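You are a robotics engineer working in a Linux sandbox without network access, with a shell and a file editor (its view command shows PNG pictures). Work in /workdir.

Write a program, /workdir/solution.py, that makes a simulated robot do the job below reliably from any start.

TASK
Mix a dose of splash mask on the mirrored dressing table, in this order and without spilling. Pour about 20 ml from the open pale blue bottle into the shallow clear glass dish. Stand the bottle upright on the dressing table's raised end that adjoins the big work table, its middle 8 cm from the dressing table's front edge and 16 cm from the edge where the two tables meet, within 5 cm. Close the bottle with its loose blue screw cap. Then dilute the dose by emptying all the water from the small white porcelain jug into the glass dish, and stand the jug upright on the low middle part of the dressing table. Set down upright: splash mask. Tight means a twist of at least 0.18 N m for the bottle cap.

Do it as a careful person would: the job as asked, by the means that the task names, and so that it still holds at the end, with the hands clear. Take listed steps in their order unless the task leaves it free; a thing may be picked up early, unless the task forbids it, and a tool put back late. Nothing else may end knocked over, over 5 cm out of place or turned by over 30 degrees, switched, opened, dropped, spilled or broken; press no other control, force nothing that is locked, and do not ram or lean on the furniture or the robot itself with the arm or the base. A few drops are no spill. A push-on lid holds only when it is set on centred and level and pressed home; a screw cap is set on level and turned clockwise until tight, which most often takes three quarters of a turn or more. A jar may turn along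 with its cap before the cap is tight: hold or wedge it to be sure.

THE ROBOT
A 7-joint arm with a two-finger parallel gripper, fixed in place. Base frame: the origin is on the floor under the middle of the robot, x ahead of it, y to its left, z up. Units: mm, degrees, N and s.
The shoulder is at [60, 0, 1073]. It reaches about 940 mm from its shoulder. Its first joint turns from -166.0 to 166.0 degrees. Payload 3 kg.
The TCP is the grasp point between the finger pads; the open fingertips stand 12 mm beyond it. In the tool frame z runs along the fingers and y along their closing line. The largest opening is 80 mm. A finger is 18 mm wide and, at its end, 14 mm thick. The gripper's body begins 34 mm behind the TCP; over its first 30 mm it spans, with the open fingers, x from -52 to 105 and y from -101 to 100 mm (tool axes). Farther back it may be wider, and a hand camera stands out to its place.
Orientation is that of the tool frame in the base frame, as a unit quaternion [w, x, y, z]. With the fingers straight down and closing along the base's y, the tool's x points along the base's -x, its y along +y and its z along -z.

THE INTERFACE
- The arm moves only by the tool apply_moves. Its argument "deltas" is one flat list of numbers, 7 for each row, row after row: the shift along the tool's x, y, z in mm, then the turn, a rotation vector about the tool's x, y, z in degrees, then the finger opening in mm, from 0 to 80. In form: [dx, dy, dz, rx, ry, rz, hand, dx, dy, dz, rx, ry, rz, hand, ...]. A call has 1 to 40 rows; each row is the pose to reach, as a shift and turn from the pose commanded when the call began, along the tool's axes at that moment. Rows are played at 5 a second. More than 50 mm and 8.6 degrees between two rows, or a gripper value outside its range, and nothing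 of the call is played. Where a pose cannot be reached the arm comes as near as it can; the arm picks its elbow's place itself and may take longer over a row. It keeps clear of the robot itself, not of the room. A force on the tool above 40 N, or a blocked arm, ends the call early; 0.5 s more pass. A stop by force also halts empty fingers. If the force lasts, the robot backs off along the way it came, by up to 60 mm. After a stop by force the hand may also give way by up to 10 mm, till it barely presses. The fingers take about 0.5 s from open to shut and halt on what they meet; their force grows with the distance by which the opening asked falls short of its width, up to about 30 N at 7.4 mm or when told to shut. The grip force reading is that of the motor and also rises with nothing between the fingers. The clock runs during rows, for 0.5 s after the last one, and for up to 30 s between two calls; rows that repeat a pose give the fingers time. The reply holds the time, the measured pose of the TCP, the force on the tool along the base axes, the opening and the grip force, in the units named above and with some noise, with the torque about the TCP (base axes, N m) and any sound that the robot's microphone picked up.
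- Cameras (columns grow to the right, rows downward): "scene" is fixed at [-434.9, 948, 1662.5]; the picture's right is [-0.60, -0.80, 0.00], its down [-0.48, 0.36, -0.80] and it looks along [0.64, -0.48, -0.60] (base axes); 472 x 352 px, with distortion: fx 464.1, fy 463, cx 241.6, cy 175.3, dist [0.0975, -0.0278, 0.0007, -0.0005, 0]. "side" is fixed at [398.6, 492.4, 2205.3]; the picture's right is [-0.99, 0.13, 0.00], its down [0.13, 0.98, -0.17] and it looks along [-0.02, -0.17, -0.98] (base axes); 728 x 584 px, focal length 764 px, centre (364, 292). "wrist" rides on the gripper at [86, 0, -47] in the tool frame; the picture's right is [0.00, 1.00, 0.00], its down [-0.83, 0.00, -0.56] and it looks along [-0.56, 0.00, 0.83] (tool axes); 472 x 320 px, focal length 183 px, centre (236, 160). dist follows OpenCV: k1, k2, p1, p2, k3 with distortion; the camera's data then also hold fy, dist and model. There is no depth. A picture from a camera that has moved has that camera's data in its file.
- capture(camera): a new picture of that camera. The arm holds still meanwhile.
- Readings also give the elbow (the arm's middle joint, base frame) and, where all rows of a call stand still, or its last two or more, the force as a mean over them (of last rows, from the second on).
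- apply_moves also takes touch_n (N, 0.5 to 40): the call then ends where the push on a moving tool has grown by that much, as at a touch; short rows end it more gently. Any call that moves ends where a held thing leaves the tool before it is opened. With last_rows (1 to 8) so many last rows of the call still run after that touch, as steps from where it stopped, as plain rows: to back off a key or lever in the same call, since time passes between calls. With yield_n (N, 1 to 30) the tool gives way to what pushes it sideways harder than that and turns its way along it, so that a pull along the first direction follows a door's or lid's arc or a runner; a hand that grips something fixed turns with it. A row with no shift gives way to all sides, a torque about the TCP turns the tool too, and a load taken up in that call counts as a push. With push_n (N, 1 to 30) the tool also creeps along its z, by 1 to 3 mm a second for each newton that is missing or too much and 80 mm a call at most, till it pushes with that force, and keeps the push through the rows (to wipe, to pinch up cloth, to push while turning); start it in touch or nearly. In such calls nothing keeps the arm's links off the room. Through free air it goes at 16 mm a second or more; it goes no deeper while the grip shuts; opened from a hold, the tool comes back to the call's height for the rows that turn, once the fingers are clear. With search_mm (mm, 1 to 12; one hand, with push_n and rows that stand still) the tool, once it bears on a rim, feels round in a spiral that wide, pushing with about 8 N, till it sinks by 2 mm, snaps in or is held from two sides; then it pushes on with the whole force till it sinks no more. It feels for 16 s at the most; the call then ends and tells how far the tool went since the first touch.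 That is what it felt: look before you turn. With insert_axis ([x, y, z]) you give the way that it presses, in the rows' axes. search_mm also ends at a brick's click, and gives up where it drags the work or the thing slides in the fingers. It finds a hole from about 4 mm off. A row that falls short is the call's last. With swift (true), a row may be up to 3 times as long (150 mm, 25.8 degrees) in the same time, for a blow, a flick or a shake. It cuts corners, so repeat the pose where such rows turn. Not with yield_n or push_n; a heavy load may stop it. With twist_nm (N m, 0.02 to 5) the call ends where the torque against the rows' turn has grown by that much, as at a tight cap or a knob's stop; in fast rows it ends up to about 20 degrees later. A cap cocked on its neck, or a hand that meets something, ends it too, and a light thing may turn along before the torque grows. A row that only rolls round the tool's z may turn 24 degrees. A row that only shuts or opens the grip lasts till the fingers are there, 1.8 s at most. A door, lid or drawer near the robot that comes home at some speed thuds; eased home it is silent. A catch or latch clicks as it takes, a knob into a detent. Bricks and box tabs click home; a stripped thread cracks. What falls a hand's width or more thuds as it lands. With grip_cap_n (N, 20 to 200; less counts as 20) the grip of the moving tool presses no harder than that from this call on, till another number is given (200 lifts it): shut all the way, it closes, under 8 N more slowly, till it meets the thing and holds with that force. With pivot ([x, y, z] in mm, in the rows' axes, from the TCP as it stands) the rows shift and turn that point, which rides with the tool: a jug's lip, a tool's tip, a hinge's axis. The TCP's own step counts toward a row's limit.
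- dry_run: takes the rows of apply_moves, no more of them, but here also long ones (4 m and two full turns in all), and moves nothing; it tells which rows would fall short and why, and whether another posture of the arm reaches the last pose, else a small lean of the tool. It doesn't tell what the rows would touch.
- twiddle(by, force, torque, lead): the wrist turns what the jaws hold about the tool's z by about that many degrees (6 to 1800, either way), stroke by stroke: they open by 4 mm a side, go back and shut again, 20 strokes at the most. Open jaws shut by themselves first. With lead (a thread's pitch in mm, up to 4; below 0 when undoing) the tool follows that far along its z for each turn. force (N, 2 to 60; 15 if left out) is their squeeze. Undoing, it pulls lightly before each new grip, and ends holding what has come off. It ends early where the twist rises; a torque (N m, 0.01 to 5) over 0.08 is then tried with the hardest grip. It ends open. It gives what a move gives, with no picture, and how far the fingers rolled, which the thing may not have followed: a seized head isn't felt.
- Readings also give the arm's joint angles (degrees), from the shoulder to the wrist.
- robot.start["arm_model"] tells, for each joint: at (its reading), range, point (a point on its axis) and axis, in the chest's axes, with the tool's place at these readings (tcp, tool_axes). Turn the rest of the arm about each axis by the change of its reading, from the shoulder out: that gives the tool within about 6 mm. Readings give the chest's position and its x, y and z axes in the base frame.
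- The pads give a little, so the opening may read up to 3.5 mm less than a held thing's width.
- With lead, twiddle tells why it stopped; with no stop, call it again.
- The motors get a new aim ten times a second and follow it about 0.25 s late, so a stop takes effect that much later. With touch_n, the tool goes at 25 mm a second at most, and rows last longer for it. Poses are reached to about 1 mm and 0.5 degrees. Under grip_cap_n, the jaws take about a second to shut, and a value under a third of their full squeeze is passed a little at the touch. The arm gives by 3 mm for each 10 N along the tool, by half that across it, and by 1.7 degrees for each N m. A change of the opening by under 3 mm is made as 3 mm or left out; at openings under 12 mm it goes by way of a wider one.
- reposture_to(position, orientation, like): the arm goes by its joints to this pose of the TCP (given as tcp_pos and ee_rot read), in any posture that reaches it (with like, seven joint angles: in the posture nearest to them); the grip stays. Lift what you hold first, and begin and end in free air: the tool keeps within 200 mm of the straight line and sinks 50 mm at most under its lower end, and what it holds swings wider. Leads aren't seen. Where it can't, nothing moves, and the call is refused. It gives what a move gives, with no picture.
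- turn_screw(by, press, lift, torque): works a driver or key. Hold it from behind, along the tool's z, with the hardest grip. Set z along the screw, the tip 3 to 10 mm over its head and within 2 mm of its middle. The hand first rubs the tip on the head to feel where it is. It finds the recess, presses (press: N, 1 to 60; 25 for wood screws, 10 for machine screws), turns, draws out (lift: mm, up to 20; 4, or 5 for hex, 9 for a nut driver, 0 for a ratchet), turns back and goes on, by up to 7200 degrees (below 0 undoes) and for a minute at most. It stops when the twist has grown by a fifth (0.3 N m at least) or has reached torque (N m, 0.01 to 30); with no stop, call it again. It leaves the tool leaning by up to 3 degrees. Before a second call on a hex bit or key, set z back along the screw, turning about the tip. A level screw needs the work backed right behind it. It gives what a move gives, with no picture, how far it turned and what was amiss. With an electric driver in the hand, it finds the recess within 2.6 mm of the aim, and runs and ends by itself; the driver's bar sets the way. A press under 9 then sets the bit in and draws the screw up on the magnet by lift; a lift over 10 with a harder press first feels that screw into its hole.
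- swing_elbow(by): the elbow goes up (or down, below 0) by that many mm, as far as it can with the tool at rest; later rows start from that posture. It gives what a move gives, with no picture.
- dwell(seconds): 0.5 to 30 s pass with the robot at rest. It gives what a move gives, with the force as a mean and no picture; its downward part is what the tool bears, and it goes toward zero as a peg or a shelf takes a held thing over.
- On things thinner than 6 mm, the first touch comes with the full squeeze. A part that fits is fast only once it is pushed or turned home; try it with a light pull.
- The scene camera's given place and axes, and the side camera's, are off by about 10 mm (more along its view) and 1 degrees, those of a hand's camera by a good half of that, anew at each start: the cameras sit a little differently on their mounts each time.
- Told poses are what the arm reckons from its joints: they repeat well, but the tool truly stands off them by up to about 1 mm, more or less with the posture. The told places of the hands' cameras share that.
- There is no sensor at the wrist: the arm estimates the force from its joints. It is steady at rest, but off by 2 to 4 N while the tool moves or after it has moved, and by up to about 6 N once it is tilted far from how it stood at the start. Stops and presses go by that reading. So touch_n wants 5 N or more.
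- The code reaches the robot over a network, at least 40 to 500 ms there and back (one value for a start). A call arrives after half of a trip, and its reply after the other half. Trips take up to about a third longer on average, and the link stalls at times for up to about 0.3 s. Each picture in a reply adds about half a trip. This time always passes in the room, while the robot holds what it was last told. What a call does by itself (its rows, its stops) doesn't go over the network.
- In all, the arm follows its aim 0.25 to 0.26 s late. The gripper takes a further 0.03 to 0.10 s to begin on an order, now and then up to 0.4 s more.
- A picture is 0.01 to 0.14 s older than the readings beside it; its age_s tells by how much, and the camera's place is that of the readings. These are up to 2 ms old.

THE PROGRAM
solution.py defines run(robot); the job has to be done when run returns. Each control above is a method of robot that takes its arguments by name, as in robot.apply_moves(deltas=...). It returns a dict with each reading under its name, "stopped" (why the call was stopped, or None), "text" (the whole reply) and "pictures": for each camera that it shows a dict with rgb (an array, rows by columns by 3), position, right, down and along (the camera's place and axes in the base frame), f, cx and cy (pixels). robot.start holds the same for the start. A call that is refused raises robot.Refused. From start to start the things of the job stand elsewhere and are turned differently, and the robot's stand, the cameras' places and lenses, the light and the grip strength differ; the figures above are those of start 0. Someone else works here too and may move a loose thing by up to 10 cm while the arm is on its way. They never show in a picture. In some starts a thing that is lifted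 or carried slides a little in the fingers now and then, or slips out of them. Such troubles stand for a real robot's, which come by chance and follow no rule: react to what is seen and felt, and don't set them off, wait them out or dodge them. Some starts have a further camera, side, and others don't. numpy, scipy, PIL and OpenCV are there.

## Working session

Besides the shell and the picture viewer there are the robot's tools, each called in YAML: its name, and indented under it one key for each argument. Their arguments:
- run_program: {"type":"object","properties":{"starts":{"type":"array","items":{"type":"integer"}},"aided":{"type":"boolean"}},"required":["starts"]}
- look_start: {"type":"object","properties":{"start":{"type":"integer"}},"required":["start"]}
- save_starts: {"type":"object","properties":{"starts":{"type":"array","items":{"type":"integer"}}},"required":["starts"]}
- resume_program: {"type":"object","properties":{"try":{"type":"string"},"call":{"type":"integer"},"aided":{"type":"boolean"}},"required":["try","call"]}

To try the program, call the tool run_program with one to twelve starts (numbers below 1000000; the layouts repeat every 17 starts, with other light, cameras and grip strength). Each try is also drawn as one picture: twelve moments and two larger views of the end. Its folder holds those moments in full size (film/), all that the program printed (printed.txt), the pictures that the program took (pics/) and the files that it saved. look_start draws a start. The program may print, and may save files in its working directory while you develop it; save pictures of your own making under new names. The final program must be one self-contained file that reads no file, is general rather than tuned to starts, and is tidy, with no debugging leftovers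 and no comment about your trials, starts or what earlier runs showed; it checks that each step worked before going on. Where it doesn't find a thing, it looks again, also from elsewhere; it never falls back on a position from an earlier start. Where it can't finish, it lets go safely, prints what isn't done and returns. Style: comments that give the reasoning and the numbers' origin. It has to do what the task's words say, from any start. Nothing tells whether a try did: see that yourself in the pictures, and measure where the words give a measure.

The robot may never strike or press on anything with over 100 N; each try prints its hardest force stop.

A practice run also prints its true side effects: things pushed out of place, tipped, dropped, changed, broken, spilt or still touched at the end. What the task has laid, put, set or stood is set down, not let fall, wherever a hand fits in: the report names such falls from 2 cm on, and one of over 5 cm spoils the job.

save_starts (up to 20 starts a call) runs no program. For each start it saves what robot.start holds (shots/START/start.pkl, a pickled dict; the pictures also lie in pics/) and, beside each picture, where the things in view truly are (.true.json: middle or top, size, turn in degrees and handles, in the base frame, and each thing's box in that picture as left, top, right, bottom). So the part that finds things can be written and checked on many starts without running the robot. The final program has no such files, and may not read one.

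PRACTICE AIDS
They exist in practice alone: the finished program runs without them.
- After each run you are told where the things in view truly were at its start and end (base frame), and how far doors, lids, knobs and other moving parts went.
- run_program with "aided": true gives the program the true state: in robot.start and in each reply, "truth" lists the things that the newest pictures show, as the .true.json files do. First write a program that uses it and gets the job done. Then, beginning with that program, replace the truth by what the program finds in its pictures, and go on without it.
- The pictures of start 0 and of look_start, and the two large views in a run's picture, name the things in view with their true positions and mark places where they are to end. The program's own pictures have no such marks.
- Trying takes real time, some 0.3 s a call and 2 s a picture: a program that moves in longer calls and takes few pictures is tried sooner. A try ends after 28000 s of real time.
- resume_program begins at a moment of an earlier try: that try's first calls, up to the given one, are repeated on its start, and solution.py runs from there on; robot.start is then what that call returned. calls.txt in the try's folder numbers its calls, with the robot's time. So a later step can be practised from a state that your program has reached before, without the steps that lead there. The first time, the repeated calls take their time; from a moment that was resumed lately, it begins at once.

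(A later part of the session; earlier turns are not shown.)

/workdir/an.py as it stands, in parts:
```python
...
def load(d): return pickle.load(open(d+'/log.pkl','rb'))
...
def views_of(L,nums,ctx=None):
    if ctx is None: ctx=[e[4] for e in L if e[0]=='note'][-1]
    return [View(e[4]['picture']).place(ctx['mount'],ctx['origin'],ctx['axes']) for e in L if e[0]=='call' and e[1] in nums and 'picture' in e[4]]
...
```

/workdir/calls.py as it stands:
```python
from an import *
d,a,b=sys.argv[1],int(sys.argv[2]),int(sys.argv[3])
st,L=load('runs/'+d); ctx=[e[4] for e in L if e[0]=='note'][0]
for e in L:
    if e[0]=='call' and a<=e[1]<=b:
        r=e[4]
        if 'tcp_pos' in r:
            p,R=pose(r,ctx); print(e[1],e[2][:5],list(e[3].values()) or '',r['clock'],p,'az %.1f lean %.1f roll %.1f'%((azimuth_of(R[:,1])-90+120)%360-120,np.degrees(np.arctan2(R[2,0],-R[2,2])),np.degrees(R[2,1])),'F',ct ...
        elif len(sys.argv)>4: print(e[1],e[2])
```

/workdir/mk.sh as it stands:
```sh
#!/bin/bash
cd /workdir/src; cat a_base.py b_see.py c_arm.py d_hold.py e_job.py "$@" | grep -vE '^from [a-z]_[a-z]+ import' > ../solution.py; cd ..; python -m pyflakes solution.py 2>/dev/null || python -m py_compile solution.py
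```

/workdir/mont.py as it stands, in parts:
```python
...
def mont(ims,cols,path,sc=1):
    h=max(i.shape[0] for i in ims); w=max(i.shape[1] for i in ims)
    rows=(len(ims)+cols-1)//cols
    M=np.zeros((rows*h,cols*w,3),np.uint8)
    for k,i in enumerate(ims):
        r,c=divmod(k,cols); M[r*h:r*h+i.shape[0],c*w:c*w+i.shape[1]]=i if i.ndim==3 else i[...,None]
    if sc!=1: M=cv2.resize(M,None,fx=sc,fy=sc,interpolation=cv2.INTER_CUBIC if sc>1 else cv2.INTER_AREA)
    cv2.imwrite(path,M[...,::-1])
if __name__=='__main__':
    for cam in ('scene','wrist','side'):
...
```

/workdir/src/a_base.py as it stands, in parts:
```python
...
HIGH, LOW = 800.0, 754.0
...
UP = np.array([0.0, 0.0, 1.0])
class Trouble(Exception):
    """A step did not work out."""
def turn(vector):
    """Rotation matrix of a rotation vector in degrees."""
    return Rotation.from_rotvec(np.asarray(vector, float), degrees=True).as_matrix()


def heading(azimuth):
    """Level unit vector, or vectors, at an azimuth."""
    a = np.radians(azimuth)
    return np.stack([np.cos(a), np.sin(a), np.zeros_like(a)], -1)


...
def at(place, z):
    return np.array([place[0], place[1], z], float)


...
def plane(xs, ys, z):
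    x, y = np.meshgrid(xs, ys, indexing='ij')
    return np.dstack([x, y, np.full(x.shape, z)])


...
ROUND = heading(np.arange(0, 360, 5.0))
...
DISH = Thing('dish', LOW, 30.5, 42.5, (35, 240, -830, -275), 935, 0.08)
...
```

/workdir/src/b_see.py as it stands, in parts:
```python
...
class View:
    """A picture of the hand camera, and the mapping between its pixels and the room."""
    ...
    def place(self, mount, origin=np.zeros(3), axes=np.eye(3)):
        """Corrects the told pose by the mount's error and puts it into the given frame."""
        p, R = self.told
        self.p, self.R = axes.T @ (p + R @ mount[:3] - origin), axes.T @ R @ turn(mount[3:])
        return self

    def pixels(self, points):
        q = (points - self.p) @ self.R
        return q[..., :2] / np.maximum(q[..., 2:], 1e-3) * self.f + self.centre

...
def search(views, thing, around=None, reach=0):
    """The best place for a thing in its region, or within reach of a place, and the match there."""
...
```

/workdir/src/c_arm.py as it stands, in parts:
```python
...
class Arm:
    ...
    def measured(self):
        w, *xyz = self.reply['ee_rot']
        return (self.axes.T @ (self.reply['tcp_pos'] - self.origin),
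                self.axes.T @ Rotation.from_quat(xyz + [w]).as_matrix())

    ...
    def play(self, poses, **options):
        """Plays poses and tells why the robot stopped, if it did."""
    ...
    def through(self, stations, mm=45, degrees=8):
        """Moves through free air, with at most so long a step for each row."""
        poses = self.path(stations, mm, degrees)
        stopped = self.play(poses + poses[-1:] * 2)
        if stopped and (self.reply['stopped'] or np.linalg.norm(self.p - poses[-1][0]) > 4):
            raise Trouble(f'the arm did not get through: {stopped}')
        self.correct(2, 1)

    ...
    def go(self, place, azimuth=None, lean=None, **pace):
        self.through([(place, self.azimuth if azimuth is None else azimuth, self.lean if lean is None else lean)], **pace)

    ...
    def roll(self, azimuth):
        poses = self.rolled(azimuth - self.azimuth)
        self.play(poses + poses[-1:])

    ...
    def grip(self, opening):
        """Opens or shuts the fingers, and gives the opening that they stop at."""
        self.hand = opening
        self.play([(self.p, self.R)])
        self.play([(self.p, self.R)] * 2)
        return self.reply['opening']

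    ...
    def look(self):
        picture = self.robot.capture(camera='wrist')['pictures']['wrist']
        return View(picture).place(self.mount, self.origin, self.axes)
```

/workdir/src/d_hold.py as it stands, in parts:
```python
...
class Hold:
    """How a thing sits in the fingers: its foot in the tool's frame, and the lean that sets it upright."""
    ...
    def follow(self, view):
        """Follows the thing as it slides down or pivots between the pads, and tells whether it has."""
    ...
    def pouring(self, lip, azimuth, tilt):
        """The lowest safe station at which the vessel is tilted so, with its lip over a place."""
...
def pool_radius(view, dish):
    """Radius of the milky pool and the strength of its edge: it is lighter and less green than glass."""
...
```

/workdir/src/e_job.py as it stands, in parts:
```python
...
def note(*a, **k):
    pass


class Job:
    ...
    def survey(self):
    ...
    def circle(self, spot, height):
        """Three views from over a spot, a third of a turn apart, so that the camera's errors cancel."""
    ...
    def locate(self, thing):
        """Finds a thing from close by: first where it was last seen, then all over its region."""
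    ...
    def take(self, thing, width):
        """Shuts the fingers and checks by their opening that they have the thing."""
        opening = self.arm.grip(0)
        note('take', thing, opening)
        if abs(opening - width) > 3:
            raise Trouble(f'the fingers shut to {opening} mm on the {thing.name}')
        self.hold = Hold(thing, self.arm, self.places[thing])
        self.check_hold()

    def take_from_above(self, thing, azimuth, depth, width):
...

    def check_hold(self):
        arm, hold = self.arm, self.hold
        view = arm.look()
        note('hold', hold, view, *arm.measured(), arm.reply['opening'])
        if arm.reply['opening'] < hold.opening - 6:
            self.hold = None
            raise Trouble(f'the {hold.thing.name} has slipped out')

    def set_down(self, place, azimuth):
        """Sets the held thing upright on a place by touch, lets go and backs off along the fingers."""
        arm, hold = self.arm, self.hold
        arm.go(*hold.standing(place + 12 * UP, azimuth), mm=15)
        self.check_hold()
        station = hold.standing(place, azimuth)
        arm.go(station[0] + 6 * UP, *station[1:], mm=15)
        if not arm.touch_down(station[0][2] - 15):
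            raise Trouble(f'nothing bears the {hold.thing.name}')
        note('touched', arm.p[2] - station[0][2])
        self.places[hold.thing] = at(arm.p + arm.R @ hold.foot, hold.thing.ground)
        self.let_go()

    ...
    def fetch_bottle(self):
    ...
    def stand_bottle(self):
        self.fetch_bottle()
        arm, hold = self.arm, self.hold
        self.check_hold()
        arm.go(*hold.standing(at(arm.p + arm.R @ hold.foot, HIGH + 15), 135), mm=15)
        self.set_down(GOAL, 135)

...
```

View /workdir/v/a.png

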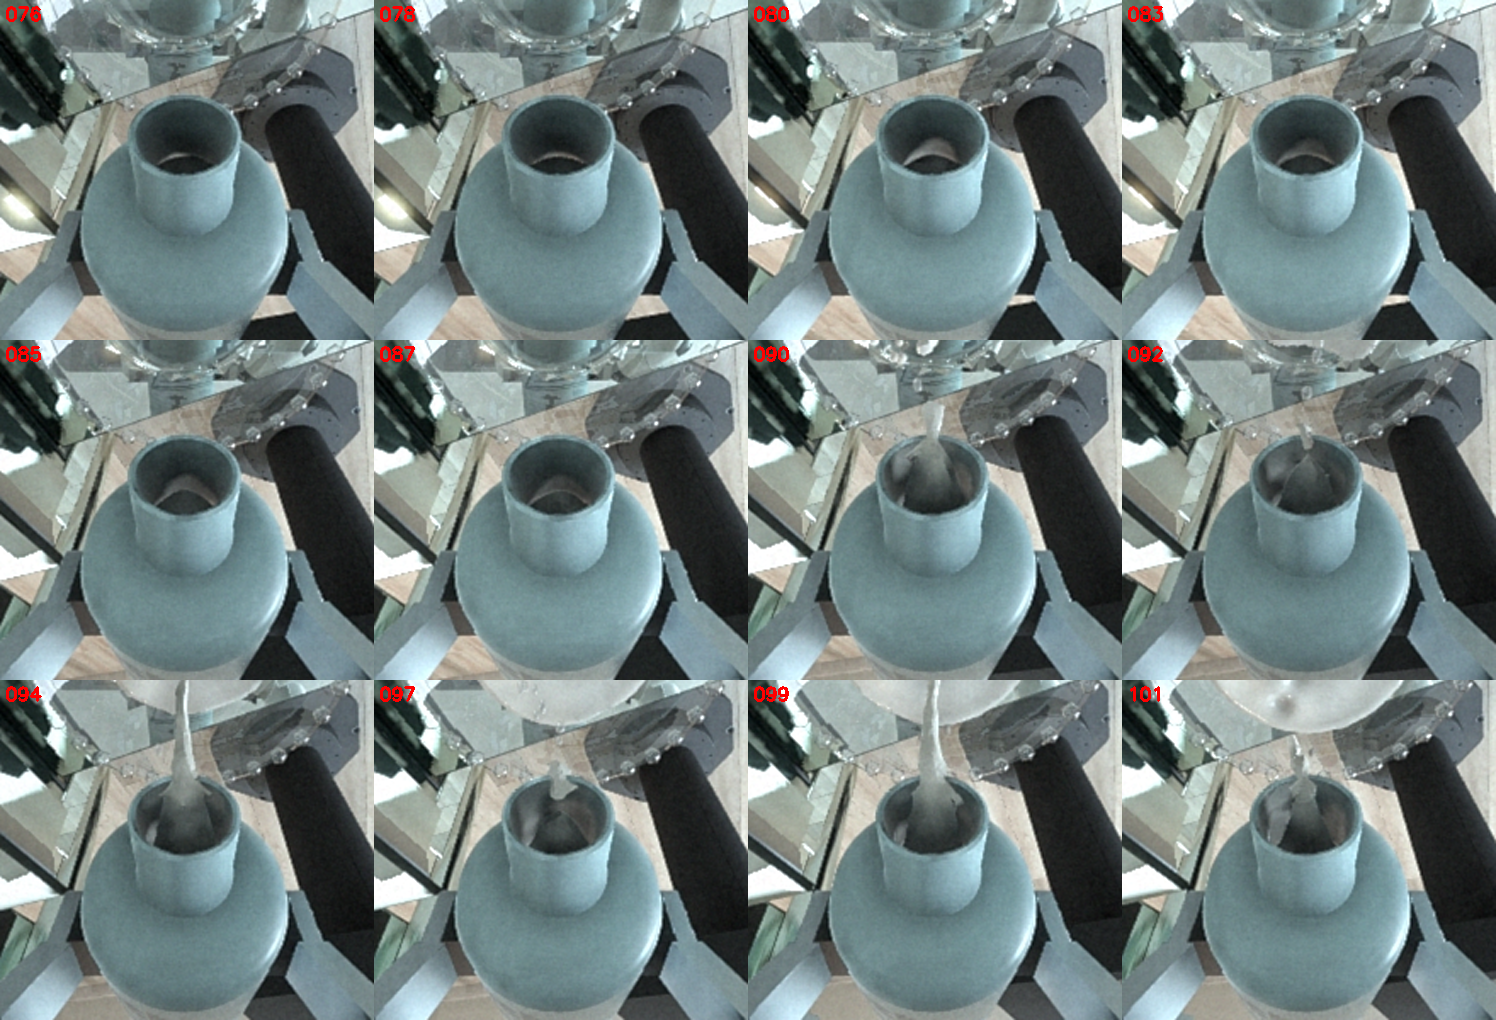

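```bash
cd /workdir && python - <<'E'
s=open('src/e_job.py').read()
old=s[s.index('    def check_hold(self):'):s.index('    def set_down(')]
new='''    def check_hold(self):
        """Takes a picture, makes sure that the thing is still held, and follows it if it has slid."""
        arm, hold = self.arm, self.hold
        view = arm.look()
        if arm.reply['opening'] < hold.opening - 6:
            self.hold = None
            raise Trouble(f'the {hold.thing.name} has slipped out')
        if hold.upright > 45:
            hold.follow(view)
        note('hold', hold, view, *arm.measured(), arm.reply['opening'], hold.moved, getattr(hold, 'scores', 0), hold.clear)
        return view

'''
s=s.replace(old,new)
s=s.replace('''        self.hold = Hold(thing, self.arm, self.places[thing])
        self.check_hold()
''','''        self.hold = Hold(thing, self.arm, self.places[thing])
''')
open('src/e_job.py','w').write(s)
s=open('an.py').read()
open('an.py','w').write(s)
E
cat > src/x_dose.py <<'E'

def DEV(robot):
    """Pours to a given pool radius, stands the bottle, and tips the dish out to learn the volume."""
    job = Job(robot); arm = job.arm
    job.survey(); job.locate(DISH); job.fetch_bottle()
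    key = int(abs(robot.start['tcp_pos'][0] * 10 + robot.start['pictures']['scene']['f'] * 10))
    target = TARGETS[key % len(TARGETS)]
    print('target', target)
    hold = job.hold; azimuth = 135; dish = job.places[DISH]
    lip = dish + 5 * heading(azimuth)
    stations = [hold.pouring(lip, azimuth, tilt) for tilt in range(0, 51, 10)]
    arm.through([(at(stations[0][0], arm.p[2]), *stations[0][1:])] + stations[1:], mm=20, degrees=5)
    job.check_hold()
    arm.go(*hold.pouring(lip, azimuth, 62), mm=20, degrees=5); job.check_hold()
    tilt, wet = 72.0, False
    while tilt < 110:
        arm.go(*hold.pouring(lip, azimuth, tilt), degrees=1)
        for k in range(3 if wet else 1):
            if k: robot.dwell(seconds=0.5)
            view = job.check_hold()
            radius, strength = pool_radius(view, dish)
            note('pool', tilt, radius, strength, arm.lean, hold.upright - np.degrees(np.arctan2(arm.measured()[1][2, 0], -arm.measured()[1][2, 2])))
            wet = wet or strength > 0.5
            if strength > 0.5 and radius > target: break
        else:
            tilt += 0.7 if wet else 1.5
            continue
        break
    arm.go(*hold.pouring(lip, azimuth, tilt - 8), degrees=4)
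    for k in range(2):
        robot.dwell(seconds=1.5)
        note('pool', tilt - 8, *pool_radius(job.check_hold(), dish))
    arm.through([hold.pouring(lip, azimuth, t) for t in (70, 62)], mm=20, degrees=4)
    note('pool', 62, *pool_radius(job.check_hold(), dish))
    arm.through([hold.pouring(lip, azimuth, t) for t in range(50, -1, -10)], mm=20, degrees=5)
    job.stand_bottle()
    views = job.circle(dish, DISH.hover)
    note('above', *search(views, DISH, dish, 130), [pool_radius(v, dish) for v in views])
    arm.hand = 30
    rim = at(dish + 40 * heading(-90), DISH.top - 8)
    arm.roll(180); arm.go(rim + 50 * UP, 180, 0); arm.go(rim, 180, 0, mm=10); print('dish grip', arm.grip(0))
    arm.go(rim + 120 * UP, mm=10); arm.go(at([20, -520], 930), mm=15)
    arm.go(at([70, -560], 900), 180, 120, degrees=4); robot.dwell(seconds=2); arm.look()
TARGETS = [30.5]
E
./mk.sh z_dev.py x_dose.py
```

```text
(no output)
```

run_program:
  starts: [0,4]
  aided: true

```text
start 0: the program ran to its end; ended at 196 s after 105 calls; force stops 0; side effects: crystal dish tipped; spilled 18 ml or g; crystal dish was pushed out of place; crystal dish is still touched; something was spilt; picture: runs/029_start0/film.png
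truly, at the start (base frame, mm): splash mask bottle middle [354.0, 571.0, 867.0], turned 102.0 degrees; crystal dish middle [334.0, 422.0, 770.0], turned 141.0 degrees; dressing table book end top [212.0, 566.0, 800.0], turned -135.0 degrees; small porcelain jug middle [662.0, 83.0, 795.0], turned 124.0 degrees; dressing table top top [594.0, 340.0, 754.0], turned -135.0 degrees; torn mask sachet middle [470.0, 336.0, 758.0], its own corners [[565.0, 340.0, 757.0], [480.0, 431.0, 757.0], [377.0, 334.0, 760.0], [461.0, 242.0, 759.0]], 100% lying open; torn-off sachet strip middle [580.0, 278.0, 754.0], its own corners [[599.0, 326.0, 754.0], [538.0, 239.0, 754.0], [553.0, 221.0, 754.0], [624.0, 323.0, 754.0]], 100% lying open; used backing paper middle [490.0, 351.0, 763.0], its own corners [[416.0, 335.0, 764.0], [425.0, 347.0, 764.0], [518.0, 306.0, 765.0], [509.0, 294.0, 761.0]], 58% lying open; flower stopper middle [583.0, 465.0, 851.0], turned -83.0 degrees; jar lid middle [451.0, 467.0, 774.0], turned -45.0 degrees; floss case lid middle [524.0, 477.0, 783.0], turned to -0.0 degrees (shut 0.0, open 115.0); black jar middle [451.0, 467.0, 766.0], turned -45.0 degrees; perfume bottle middle [584.0, 468.0, 795.0], turned -83.0 degrees; gold beaded ring middle [515.0, 532.0, 837.0], turned -135.0 degrees
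truly, at the end (base frame, mm): splash mask bottle middle [237.0, 535.0, 867.0], turned 84.0 degrees; crystal dish middle [478.0, 278.0, 905.0], turned 114.0 degrees; dressing table book end top [212.0, 566.0, 800.0], turned -135.0 degrees; small porcelain jug middle [662.0, 83.0, 795.0], turned 124.0 degrees; dressing table top top [594.0, 340.0, 754.0], turned -135.0 degrees; torn mask sachet middle [470.0, 336.0, 757.0], its own corners [[565.0, 340.0, 756.0], [480.0, 431.0, 757.0], [377.0, 334.0, 758.0], [461.0, 242.0, 758.0]], 100% lying open; torn-off sachet strip middle [580.0, 278.0, 754.0], its own corners [[599.0, 326.0, 754.0], [538.0, 239.0, 754.0], [553.0, 221.0, 754.0], [624.0, 323.0, 754.0]], 100% lying open; used backing paper middle [490.0, 350.0, 761.0], its own corners [[415.0, 335.0, 761.0], [424.0, 347.0, 761.0], [518.0, 306.0, 761.0], [509.0, 294.0, 759.0]], 58% lying open; flower stopper middle [583.0, 465.0, 851.0], turned -83.0 degrees; jar lid middle [451.0, 467.0, 774.0], turned -45.0 degrees; dressing table wide drawer middle [563.0, 313.0, 662.0], slid to 0.0 (shut 0.0, open 257.0); floss case lid middle [524.0, 477.0, 783.0], turned to -0.0 degrees (shut 0.0, open 115.0); black jar middle [451.0, 467.0, 766.0], turned -45.0 degrees; perfume bottle middle [584.0, 468.0, 795.0], turned -83.0 degrees; dental floss case middle [524.0, 477.0, 767.0], turned -67.0 degrees; lower mask half middle [700.0, 377.0, 755.0], its own corners [[633.0, 393.0, 755.0], [701.0, 309.0, 755.0], [797.0, 319.0, 755.0], [663.0, 485.0, 755.0]], 100% lying open
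truly, parts that move: floss case lid turns from 0 (shut) to 115 (open) degrees: -0 at the start, -0 to -0 on the way, -0 at the end; dressing table top right drawer slides from 0 (shut) to 273 (open) mm: 0 at the start, 0 to 0 on the way, 0 at the end; dressing table wide drawer slides from 0 (shut) to 257 (open) mm: 0 at the start, 0 to 0 on the way, 0 at the end; book cover turns from 0 (shut) to 175 (open) degrees: -0 at the start, -0 to -0 on the way, -0 at the end; dressing table top left drawer slides from 0 (shut) to 273 (open) mm: 0 at the start, 0 to 0 on the way, 0 at the end; jewelry box top drawer slides from 0 (shut) to 95 (open) mm: 0 at the start, 0 to 0 on the way, 0 at the end
target 30.5
dish grip 12.9
Traceback (most recent call last):
  File "solution.py", line 999, in run
    (DEV if 'DEV' in globals() else _run)(SPY)
    ~~~~~~~~~~~~~~~~~~~~~~~~~~~~~~~~~~~~~^^^^^
  File "solution.py", line 1045, in DEV
    arm.go(at([70, -560], 900), 180, 120, degrees=4); robot.dwell(seconds=2); arm.look()
    ~~~~~~^^^^^^^^^^^^^^^^^^^^^^^^^^^^^^^^^^^^^^^^^^
  File "solution.py", line 440, in go
    self.through([(place, self.azimuth if azimuth is None else azimuth, self.lean if lean is None else lean)], **pace)
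    ~~~~~~~~~~~~^^^^^^^^^^^^^^^^^^^^^^^^^^^^^^^^^^^^^^^^^^^^^^^^^^^^^^^^^^^^^^^^^^^^^^^^^^^^^^^^^^^^^^^^^^^^^^^^^^^^^^
  File "solution.py", line 428, in through
    raise Trouble(f'the arm did not get through: {stopped}')
<run_path>.Trouble: the arm did not get through: a pose is out of reach

start 4: the program ran to its end; ended at 168 s after 111 calls; force stops 0; side effects: crystal dish tipped; spilled 15 ml or g; crystal dish was pushed out of place; crystal dish is still touched; something was spilt; picture: runs/029_start4/film.png
truly, at the start (base frame, mm): splash mask bottle middle [735.0, 230.0, 867.0], turned -150.0 degrees; crystal dish middle [632.0, 94.0, 770.0], turned -158.0 degrees; dressing table book end top [650.0, 300.0, 800.0], turned 180.0 degrees; small porcelain jug middle [629.0, -320.0, 795.0], turned -108.0 degrees; dressing table top top [760.0, -130.0, 754.0], turned 180.0 degrees; bottle cap middle [640.0, 350.0, 815.0], turned 180.0 degrees; bamboo stirrer middle [591.0, 510.0, 803.0], turned 3.0 degrees; mask brush middle [580.0, 565.0, 804.0], turned -4.0 degrees; jar lid middle [715.0, 490.0, 839.0], turned -90.0 degrees; clay mask jar middle [715.0, 490.0, 821.0], turned -90.0 degrees; jar lid middle [766.0, 268.0, 829.0], turned -90.0 degrees; small glass jar middle [766.0, 268.0, 816.0], turned -90.0 degrees
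truly, at the end (base frame, mm): splash mask bottle middle [647.0, 262.0, 867.0], turned -165.0 degrees; crystal dish middle [625.0, -82.0, 904.0], turned -151.0 degrees; dressing table book end top [650.0, 300.0, 800.0], turned 180.0 degrees; small porcelain jug middle [629.0, -320.0, 795.0], turned -108.0 degrees; dressing table top top [760.0, -130.0, 754.0], turned 180.0 degrees; torn mask sachet middle [670.0, -45.0, 757.0], its own corners [[740.0, -110.0, 756.0], [744.0, 15.0, 757.0], [603.0, 19.0, 758.0], [597.0, -105.0, 758.0]], 100% lying open; used backing paper middle [694.0, -49.0, 762.0], its own corners [[631.0, -7.0, 762.0], [645.0, -5.0, 762.0], [682.0, -101.0, 762.0], [668.0, -103.0, 759.0]], 58% lying open; torn-off sachet strip middle [707.0, -164.0, 754.0], its own corners [[754.0, -144.0, 754.0], [649.0, -162.0, 754.0], [647.0, -185.0, 754.0], [770.0, -163.0, 754.0]], 100% lying open; flower stopper middle [841.0, -34.0, 851.0], turned -128.0 degrees; jar lid middle [749.0, 60.0, 774.0], turned -90.0 degrees; black jar middle [749.0, 60.0, 766.0], turned -90.0 degrees; floss case lid middle [808.0, 17.0, 783.0], turned to -0.0 degrees (shut 0.0, open 115.0); dressing table wide drawer middle [719.0, -127.0, 662.0], slid to 0.0 (shut 0.0, open 257.0); perfume bottle middle [844.0, -33.0, 795.0], turned -128.0 degrees; dental floss case middle [808.0, 17.0, 767.0], turned -112.0 degrees; gold beaded ring middle [840.0, 62.0, 837.0], turned 180.0 degrees
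truly, parts that move: dressing table top right drawer slides from 0 (shut) to 273 (open) mm: 0 at the start, 0 to 0 on the way, 0 at the end; dressing table wide drawer slides from 0 (shut) to 257 (open) mm: 0 at the start, 0 to 0 on the way, 0 at the end; floss case lid turns from 0 (shut) to 115 (open) degrees: -0 at the start, -0 to -0 on the way, -0 at the end; jewelry box top drawer slides from 0 (shut) to 95 (open) mm: 0 at the start, 0 to 0 on the way, 0 at the end; book cover turns from 0 (shut) to 175 (open) degrees: -0 at the start, -0 to -0 on the way, -0 at the end; dressing table top left drawer slides from 0 (shut) to 273 (open) mm: 0 at the start, 0 to 0 on the way, 0 at the end
target 30.5
dish grip 12.2
Traceback (most recent call last):
  File "solution.py", line 999, in run
    (DEV if 'DEV' in globals() else _run)(SPY)
    ~~~~~~~~~~~~~~~~~~~~~~~~~~~~~~~~~~~~~^^^^^
  File "solution.py", line 1045, in DEV
    arm.go(at([70, -560], 900), 180, 120, degrees=4); robot.dwell(seconds=2); arm.look()
    ~~~~~~^^^^^^^^^^^^^^^^^^^^^^^^^^^^^^^^^^^^^^^^^^
  File "solution.py", line 440, in go
    self.through([(place, self.azimuth if azimuth is None else azimuth, self.lean if lean is None else lean)], **pace)
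    ~~~~~~~~~~~~^^^^^^^^^^^^^^^^^^^^^^^^^^^^^^^^^^^^^^^^^^^^^^^^^^^^^^^^^^^^^^^^^^^^^^^^^^^^^^^^^^^^^^^^^^^^^^^^^^^^^^
  File "solution.py", line 428, in through
    raise Trouble(f'the arm did not get through: {stopped}')
<run_path>.Trouble: the arm did not get through: a pose is out of reach
```

```bash
cd /workdir; python an.py '029*' pool above stop; python an.py '029*' hold | cut -c1-150 | awk 'NR%4==1'; python calls.py 029_start0 100 106;  python calls.py 029_start4 107 112
cat > poolpics.py <<'E'
from an import *
from mont import mont
def pools(d):
    st,L=load(d); pics={e[1]:e[4] for e in L if e[0]=='call' and 'picture' in e[4]}
    dish=[e[3][1] for e in L if e[0]=='note' and e[2]=='fine' and e[3][0]=='dish'][0]
    for e in L:
        if e[0]=='note' and e[2]=='pool':
            ctx=e[4]; yield e[1],e[3],View(pics[e[1]]['picture']).place(ctx['mount'],ctx['origin'],ctx['axes']),dish,pics[e[1]]['clock']
if __name__=='__main__':
    ims=[]
    for d in sorted(glob.glob('runs/'+sys.argv[1])):
        for n,a,v,dish,t in list(pools(d))[-int(sys.argv[2]):]:
            im=cv2.resize(v.rgb[0:200,146:326],None,fx=1.4,fy=1.4,interpolation=cv2.INTER_CUBIC); cv2.putText(im,'%.1f %.1f %.2f %.1fs'%(*a[:3],t),(5,270),0,.55,(255,0,0),2); ims.append(im)
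    mont(ims,6,'v/a.png')
E
python poolpics.py '029*' 12
```

```text
== runs/029_start0
50 99s pool 72.00 35.68 0.26 3.00 71.68
52 101s pool 73.50 28.17 0.25 1.50 73.40
54 104s pool 75.00 36.01 0.27 0.00 74.77
56 106s pool 76.50 32.43 0.31 -1.50 76.38
58 108s pool 78.00 31.49 0.29 -3.00 77.86
60 111s pool 79.50 31.22 0.28 -4.50 79.36
62 113s pool 81.00 33.00 0.23 -6.00 80.73
64 115s pool 82.50 32.47 0.28 -7.50 82.11
66 117s pool 84.00 27.17 0.41 -9.00 83.95
68 120s pool 85.50 28.77 0.67 -10.50 85.44
70 122s pool 86.20 29.59 0.71 -11.20 86.14
72 124s pool 86.20 31.22 0.67 -11.20 86.14
75 129s pool 78.20 32.23 0.69
77 132s pool 78.20 32.15 0.71
79 135s pool 62 31.99 0.77
96 166s above [  69. -308.  754.] 0.09 [[33.01 0.60] [32.23 0.66] [31.71 0.69]]
105 STOP None ['out of reach, approached as far as the arm can: row 19 (row 19: joint 2, 5 at its end (1 is at the shoulder); short by 3.0 mm and 4.0 degrees)'] [99.1, -98.9, -111.1, 148.0, -163.3, 29.1, -123.6]
== runs/029_start4
50 86s pool 72.00 32.11 0.25 3.00 71.96
52 87s pool 73.50 32.20 0.25 1.50 73.15
54 89s pool 75.00 36.12 0.24 0.00 74.79
56 91s pool 76.50 34.12 0.24 -1.50 76.28
58 92s pool 78.00 36.98 0.26 -3.00 77.66
60 94s pool 79.50 31.57 0.31 -4.50 79.26
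62 96s pool 81.00 31.15 0.27 -6.00 80.96
64 98s pool 82.50 31.33 0.33 -7.50 82.30
66 99s pool 84.00 31.52 0.28 -9.00 83.59
68 101s pool 85.50 27.90 0.23 -10.50 85.29
70 103s pool 87.00 23.17 0.57 -12.00 87.00
72 104s pool 87.70 28.40 0.66 -12.70 87.62
74 106s pool 87.70 29.86 0.57 -12.70 87.62
76 107s pool 87.70 30.68 0.44 -12.70 87.62
78 109s pool 88.40 31.13 0.56 -13.40 88.29
81 113s pool 80.40 31.89 0.66
83 115s pool 80.40 31.82 0.65
85 118s pool 62 31.51 0.71
102 145s above [  64. -329.  754.] 0.07 [[32.11 0.71] [31.72 0.62] [31.82 0.65]]
111 STOP None ['out of reach, approached as far as the arm can: row 14 (row 14: joint 6, 7 at its end (1 is at the shoulder); short by 3.0 mm and 5.0 degrees)'] [-63.3, 27.3, 49.9, 148.3, 2.7, -33.0, -208.6]
== runs/029_start0
50 99s hold bottle true-belief [-0.8  0.2 -0.4] tilt 72 belief 71.7 open 41.1 [0. 0.] [0.84 0.84] 0.83
58 108s hold bottle true-belief [-0.5 -0.5 -0.3] tilt 78 belief 77.9 open 41.1 [0. 0.] [0.84 0.84] 0.83
66 117s hold bottle true-belief [-0.6 -0.1 -0.4] tilt 84 belief 83.9 open 41.1 [0. 0.] [0.77 0.77] 0.83
75 129s hold bottle true-belief [-0.9  0.2 -0.7] tilt 78 belief 78.2 open 41.1 [0. 0.] [0.83 0.83] 0.83
84 146s hold bottle true-belief [-0.4 -0.6 -0.9] tilt 0 belief 0.3 open 41.1 [0. 0.] [0.85 0.85] 0.83
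48 82s hold bottle true-belief [-0.5 -0.  -0.5] tilt 62 belief 61.9 open 41.6 [0. 0.] [0.82 0.82] 0.82
56 91s hold bottle true-belief [ 0.1 -0.  -0.5] tilt 76 belief 76.3 open 41.6 [0. 0.] [0.81 0.82] 0.82
64 98s hold bottle true-belief [-0.1  0.1 -0.9] tilt 82 belief 82.3 open 41.6 [0. 0.] [0.80 0.81] 0.82
72 104s hold bottle true-belief [-0.1 -0.3 -1.3] tilt 88 belief 87.6 open 41.6 [0. 0.] [0.67 0.70] 0.82
81 113s hold bottle true-belief [-0.3 -0.1 -0.4] tilt 80 belief 80.3 open 41.6 [0. 0.] [0.74 0.76] 0.82
90 128s hold bottle true-belief [ 0.1  0.6 -0.9] tilt 0 belief 0.1 open 41.6 [0. 0.] [0.83 0.83] 0.82
100 apply  178.2 [  69.4 -348.8  775.7] az 180.1 lean 0.0 roll 0.0 F [ 1.  -3.   0.1] o 30.3 [38, 26, 12, 136, -16, 19, -161] 
101 apply  179.5 [  70.6 -347.7  779.5] az 180.2 lean 0.2 roll -1.0 F [-0.4  0.6  9.2] o 12.9 [37, 26, 13, 136, -15, 19, -162] 
102 apply  180.9 [  70.6 -347.9  779.5] az 180.1 lean 0.2 roll -1.0 F [-0.4  0.5  9.3] o 12.9 [37, 26, 13, 136, -15, 19, -162] 
103 apply  184.8 [  70.2 -348.8  895.7] az 180.1 lean -0.0 roll 0.1 F [-0.6 -0.8 -1.7] o 6.1 [32, 8, 20, 138, -5, 34, -168] 
104 apply  188.7 [  20.2 -519.7  929.2] az 180.2 lean -0.1 roll -0.1 F [-0.8  0.1 -1.4] o 6.1 [20, -2, 12, 145, 1, 37, -194] 
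105 apply  196.0 [  48.9 -544.3  913. ] az 180.5 lean 69.0 roll -0.6 F [ 0.9 -0.8  0.9] o 6.1 [99, -99, -111, 148, -163, 29, -124] 
107 apply  156.7 [  64.5 -367.9  780.2] az 179.8 lean -0.0 roll -0.7 F [0.4 0.2 6.5] o 12.2 [34, 37, -27, 119, 34, 31, -197] 
108 apply  157.8 [  64.5 -367.9  780.2] az 179.8 lean -0.0 roll -0.7 F [0.4 0.2 6.5] o 12.2 [34, 37, -27, 119, 34, 31, -197] 
109 apply  161.4 [  64.1 -368.3  896.8] az 179.8 lean -0.1 roll 0.1 F [ 1.6  0.1 -0.9] o 5.2 [43, 23, -39, 121, 22, 42, -189] 
110 apply  164.7 [  19.  -519.3  930.7] az 179.8 lean -0.1 roll 0.1 F [-0.1  0.3 -0.6] o 5.2 [36, 13, -46, 129, 14, 42, -200] 
111 apply  168.2 [  40.  -536.6  919.6] az 180.1 lean 49.0 roll 0.0 F [ 0.4  0.6 -0.1] o 5.2 [-63, 27, 50, 148, 3, -33, -209] Traceback (most recent call last):
  File "/workdir/poolpics.py", line 12, in <module>
    for n,a,v,dish,t in list(pools(d))[-int(sys.argv[2]):]:
                        ~~~~^^^^^^^^^^
  File "/workdir/poolpics.py", line 8, in pools
    ctx=e[4]; yield e[1],e[3],View(pics[e[1]]['picture']).place(ctx['mount'],ctx['origin'],ctx['axes']),dish,pics[e[1]]['clock']
                                                                                                             ~~~~~~~~~~^^^^^^^^^
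KeyError: 'clock'
```

View /workdir/v/a.png

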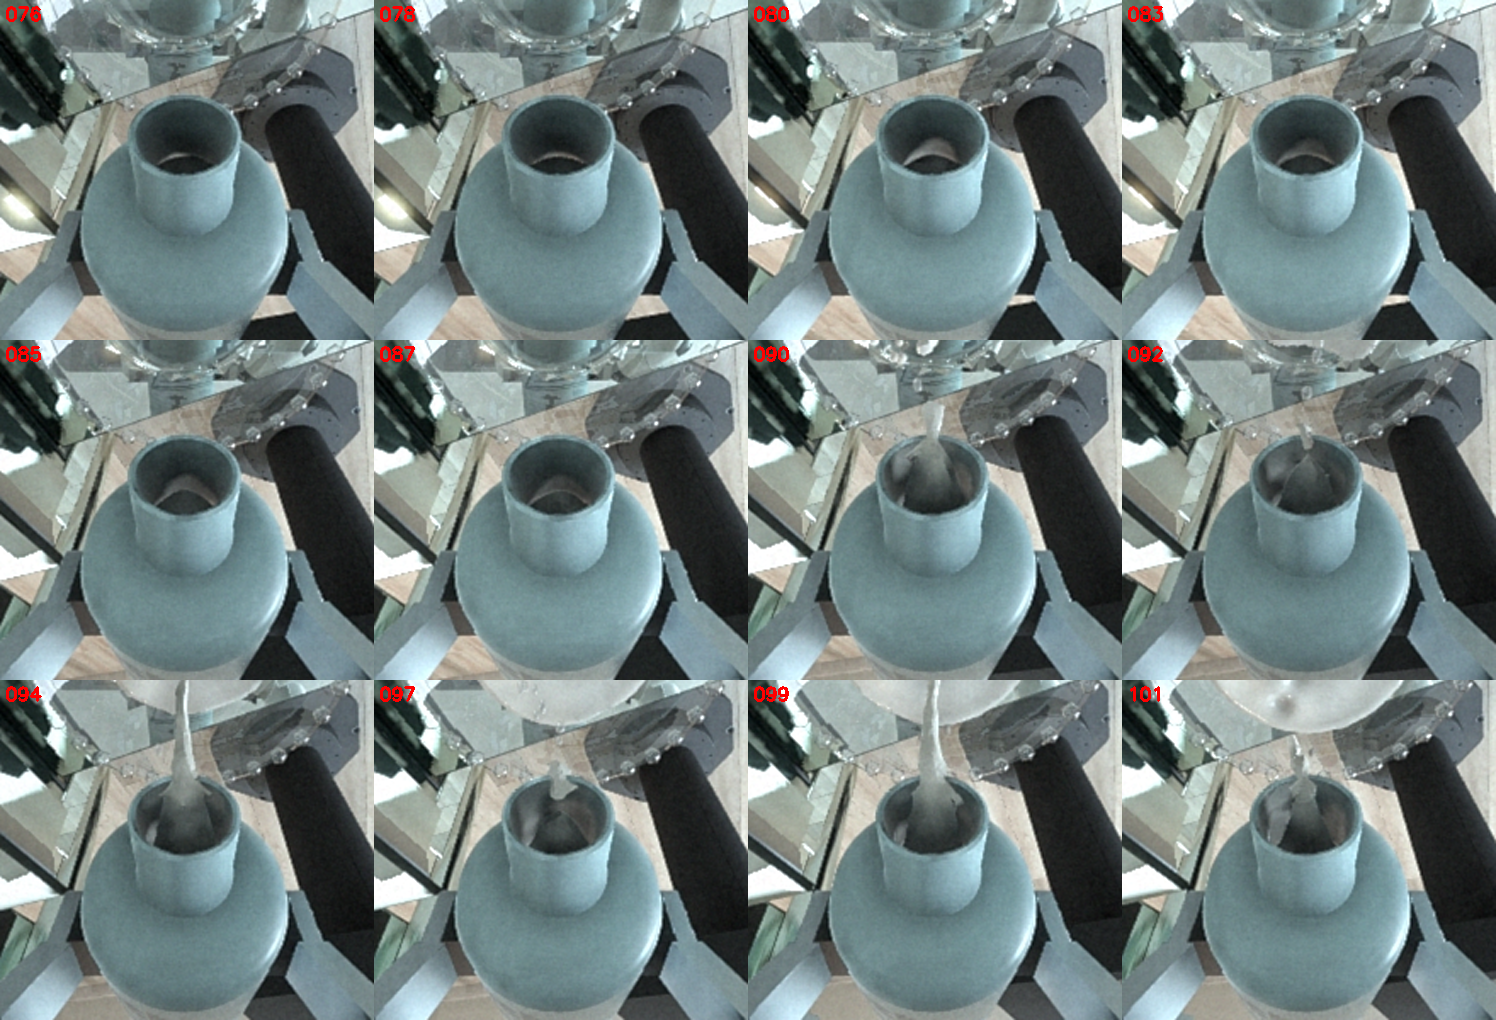

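```bash
cd /workdir && python - <<'E'
s=open('poolpics.py').read()
s=s.replace("pics[e[1]]['clock']","max(x[4].get('clock',0) for x in L if x[0]=='call' and x[1]<=e[1])")
open('poolpics.py','w').write(s)
E
python poolpics.py '029*' 9
```

```text
(no output)
```

View /workdir/v/a.png

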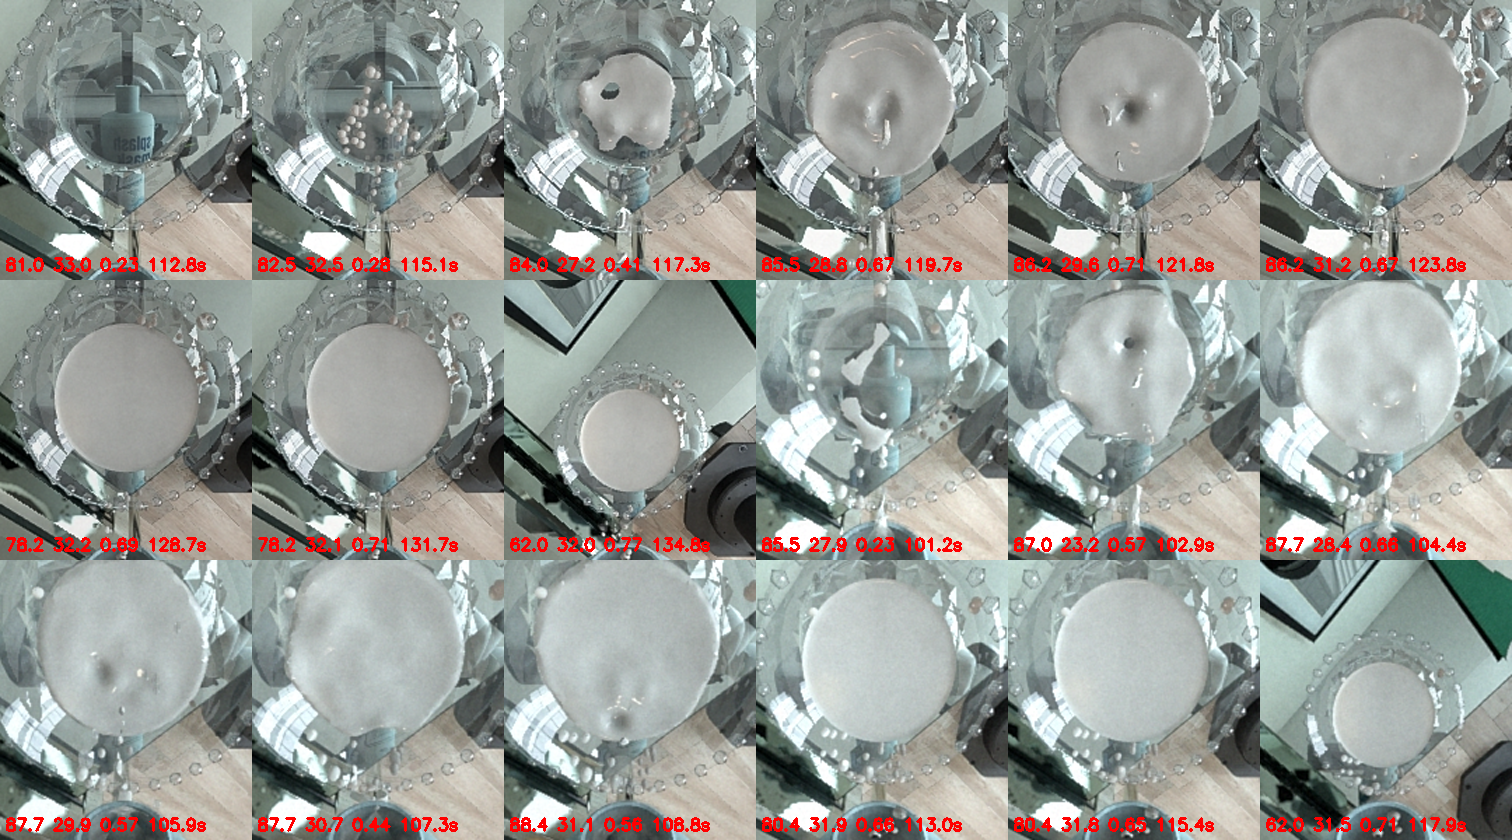

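```bash
cd /workdir && cat > above.py <<'E'
from an import *
from mont import mont
ims=[]
for d in sorted(glob.glob('runs/'+sys.argv[1])):
    st,L=load(d)
    e=[e for e in L if e[0]=='note' and e[2]=='above'][0]
    ns=[x[1] for x in L if x[0]=='call' and 'picture' in x[4] and x[1]<=e[1]][-3:]
    for v in views_of(L,ns,e[4]):
        c=e[3][0]; g=np.arange(-75,75,.33)
        uv=v.pixels(plane(c[0]+g,c[1]+g,LOW+1)).astype(np.float32)
        ims.append(cv2.remap(v.rgb,uv,None,cv2.INTER_CUBIC))
mont(ims,3,'v/a.png')
E
python above.py '029*'
```

```text
(no output)
```

View /workdir/v/a.png

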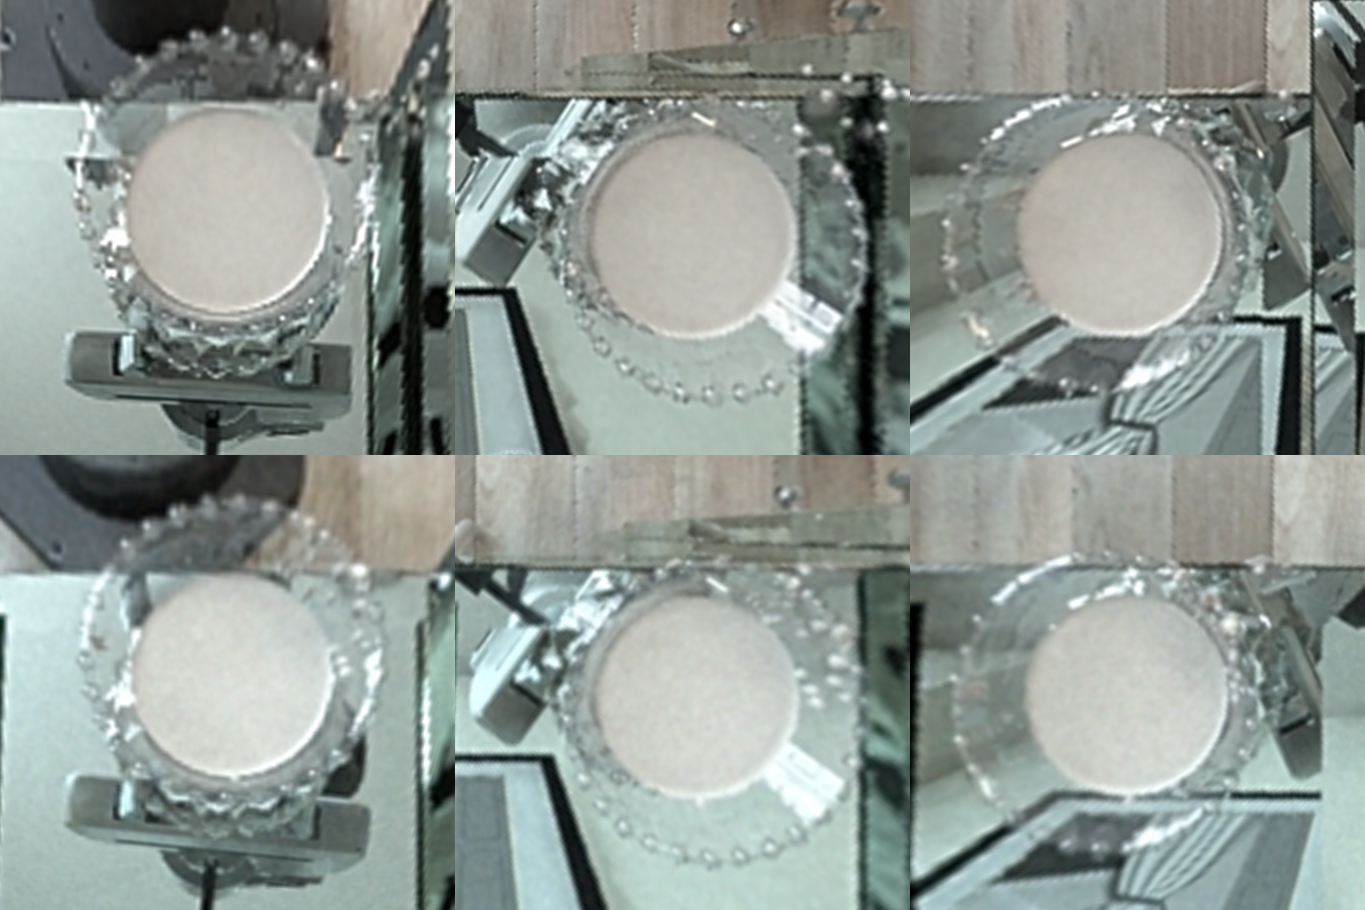

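```bash
cd /workdir && python - <<'E'
from poolpics import *
ims=[]
for d,ks in (('runs/029_start0',(7,8,10,14)),('runs/029_start4',(9,10,12,17))):
    P=list(pools(d))
    for k in ks:
        n,a,v,dish,t=P[k]
        im=cv2.resize(v.rgb[60:260,156:316],None,fx=2.4,fy=2.4,interpolation=cv2.INTER_CUBIC); cv2.putText(im,'%.1f'%a[0],(5,20),0,.55,(255,0,0),2)
        for u in v.pixels(at(dish,DISH.top)+42.5*ROUND):
            x,y=int((u[0]+.5-156)*2.4),int((u[1]+.5-60)*2.4)
            if 0<=x<384 and 0<=y<480: cv2.circle(im,(x,y),1,(255,0,0),-1)
        ims.append(im)
mont(ims,4,'v/a.png')
E
```

```text
(no output)
```

View /workdir/v/a.png

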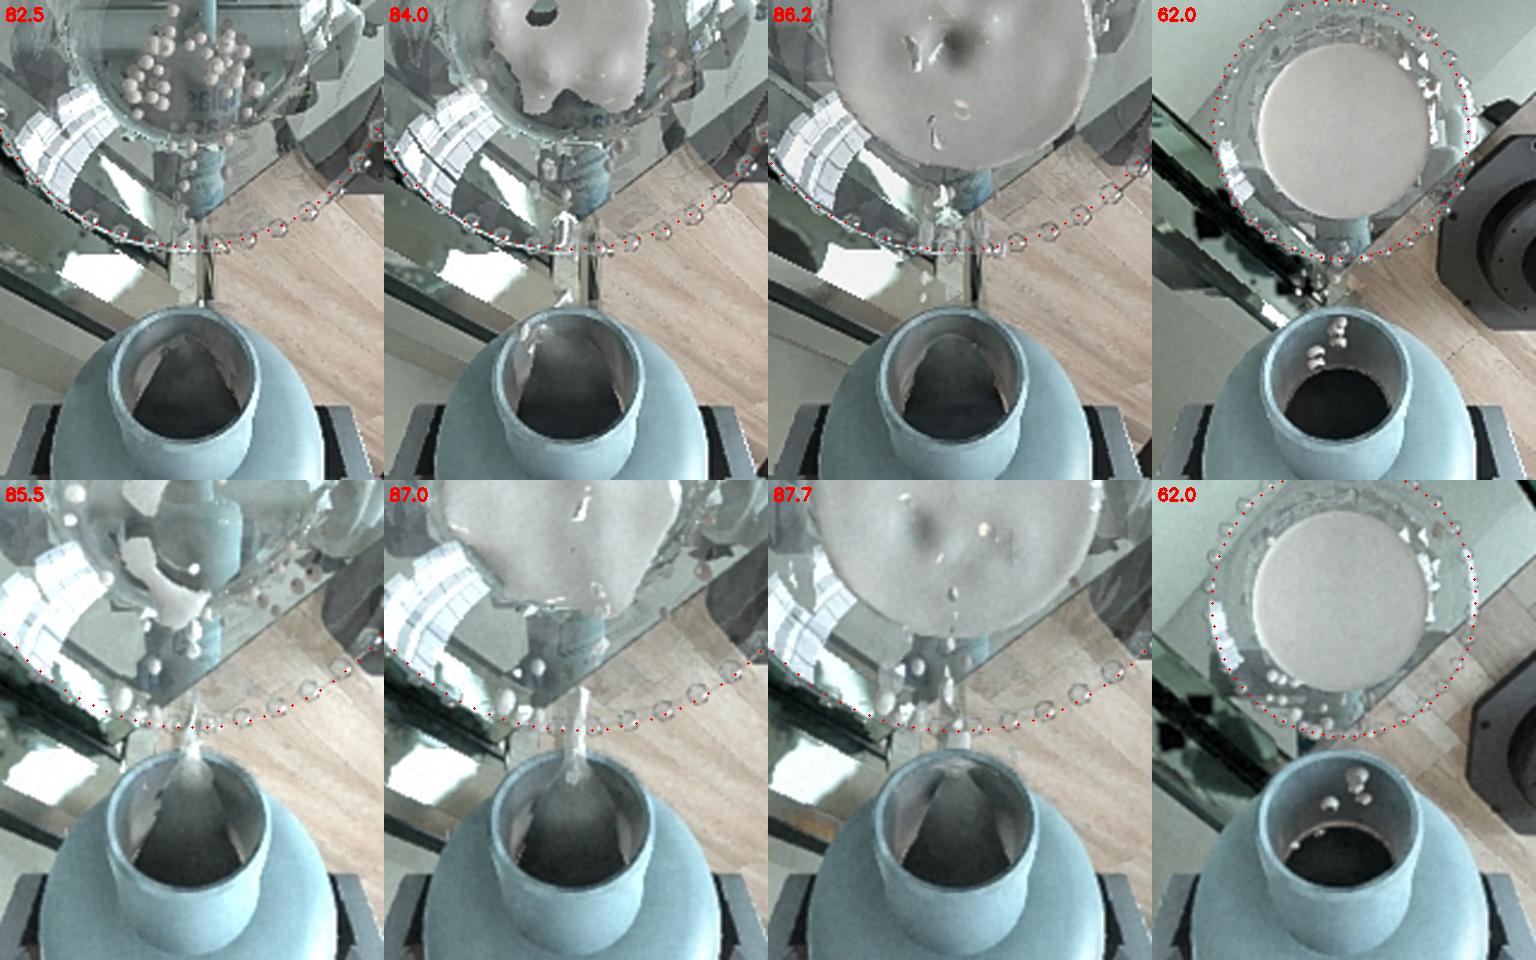

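```bash
cd /workdir && python - <<'E'
s=open('src/x_dose.py').read()
s=s.replace("lip = dish + 5 * heading(azimuth)","lip = dish - 13 * heading(azimuth)")
s=s.replace("    target = TARGETS[key % len(TARGETS)]\n","    target = TARGETS[tuple(int(v) for v in [t for t in robot.start['truth'] if t['name'] == 'crystal dish'][0]['centre'][:2])]\n")
s=s[:s.index("    arm.hand = 30")]+'''    arm.hand = 30
    rim = at(dish + 39 * heading(190), DISH.top - 6)
    arm.roll(100); arm.go(rim + 90 * UP, 100, 35); arm.go(rim, 100, 35, mm=10); print('dish grip', arm.grip(0))
    arm.go(rim + 120 * UP, mm=15); arm.go(at([50, -480], 900), mm=20)
    arm.go(at([50, -480], 900), 100, -72, degrees=5); robot.dwell(seconds=2); arm.look()
    arm.play([(arm.p, arm.R @ turn([0, 0, a])) for a in (5, 10, 15, 10, 5, 0, -5, -10, -15, -15, -15)]); arm.look()
'''
import pickle
T={}
for st,t in ((0,30.5),(1,32),(2,29),(3,33),(5,31.3),(7,27.5)):
    d=pickle.load(open(f'shots/{st}/start.pkl','rb'))
    import json,glob
    for f in glob.glob(f'shots/{st}/pics/*.true.json'):
        j=json.load(open(f)); j=j if isinstance(j,list) else j.get('things',j)
        for x in j:
            if x['name']=='crystal dish': T[tuple(int(v) for v in x['centre'][:2])]=t
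print(T)
s+='TARGETS = %r\n'%T
open('src/x_dose.py','w').write(s)
E
./mk.sh z_dev.py x_dose.py
```

```text
{(334, 422): 30.5, (367, 544): 32, (318, 530): 29, (402, 466): 33, (353, 566): 31.3, (300, 545): 27.5}
```

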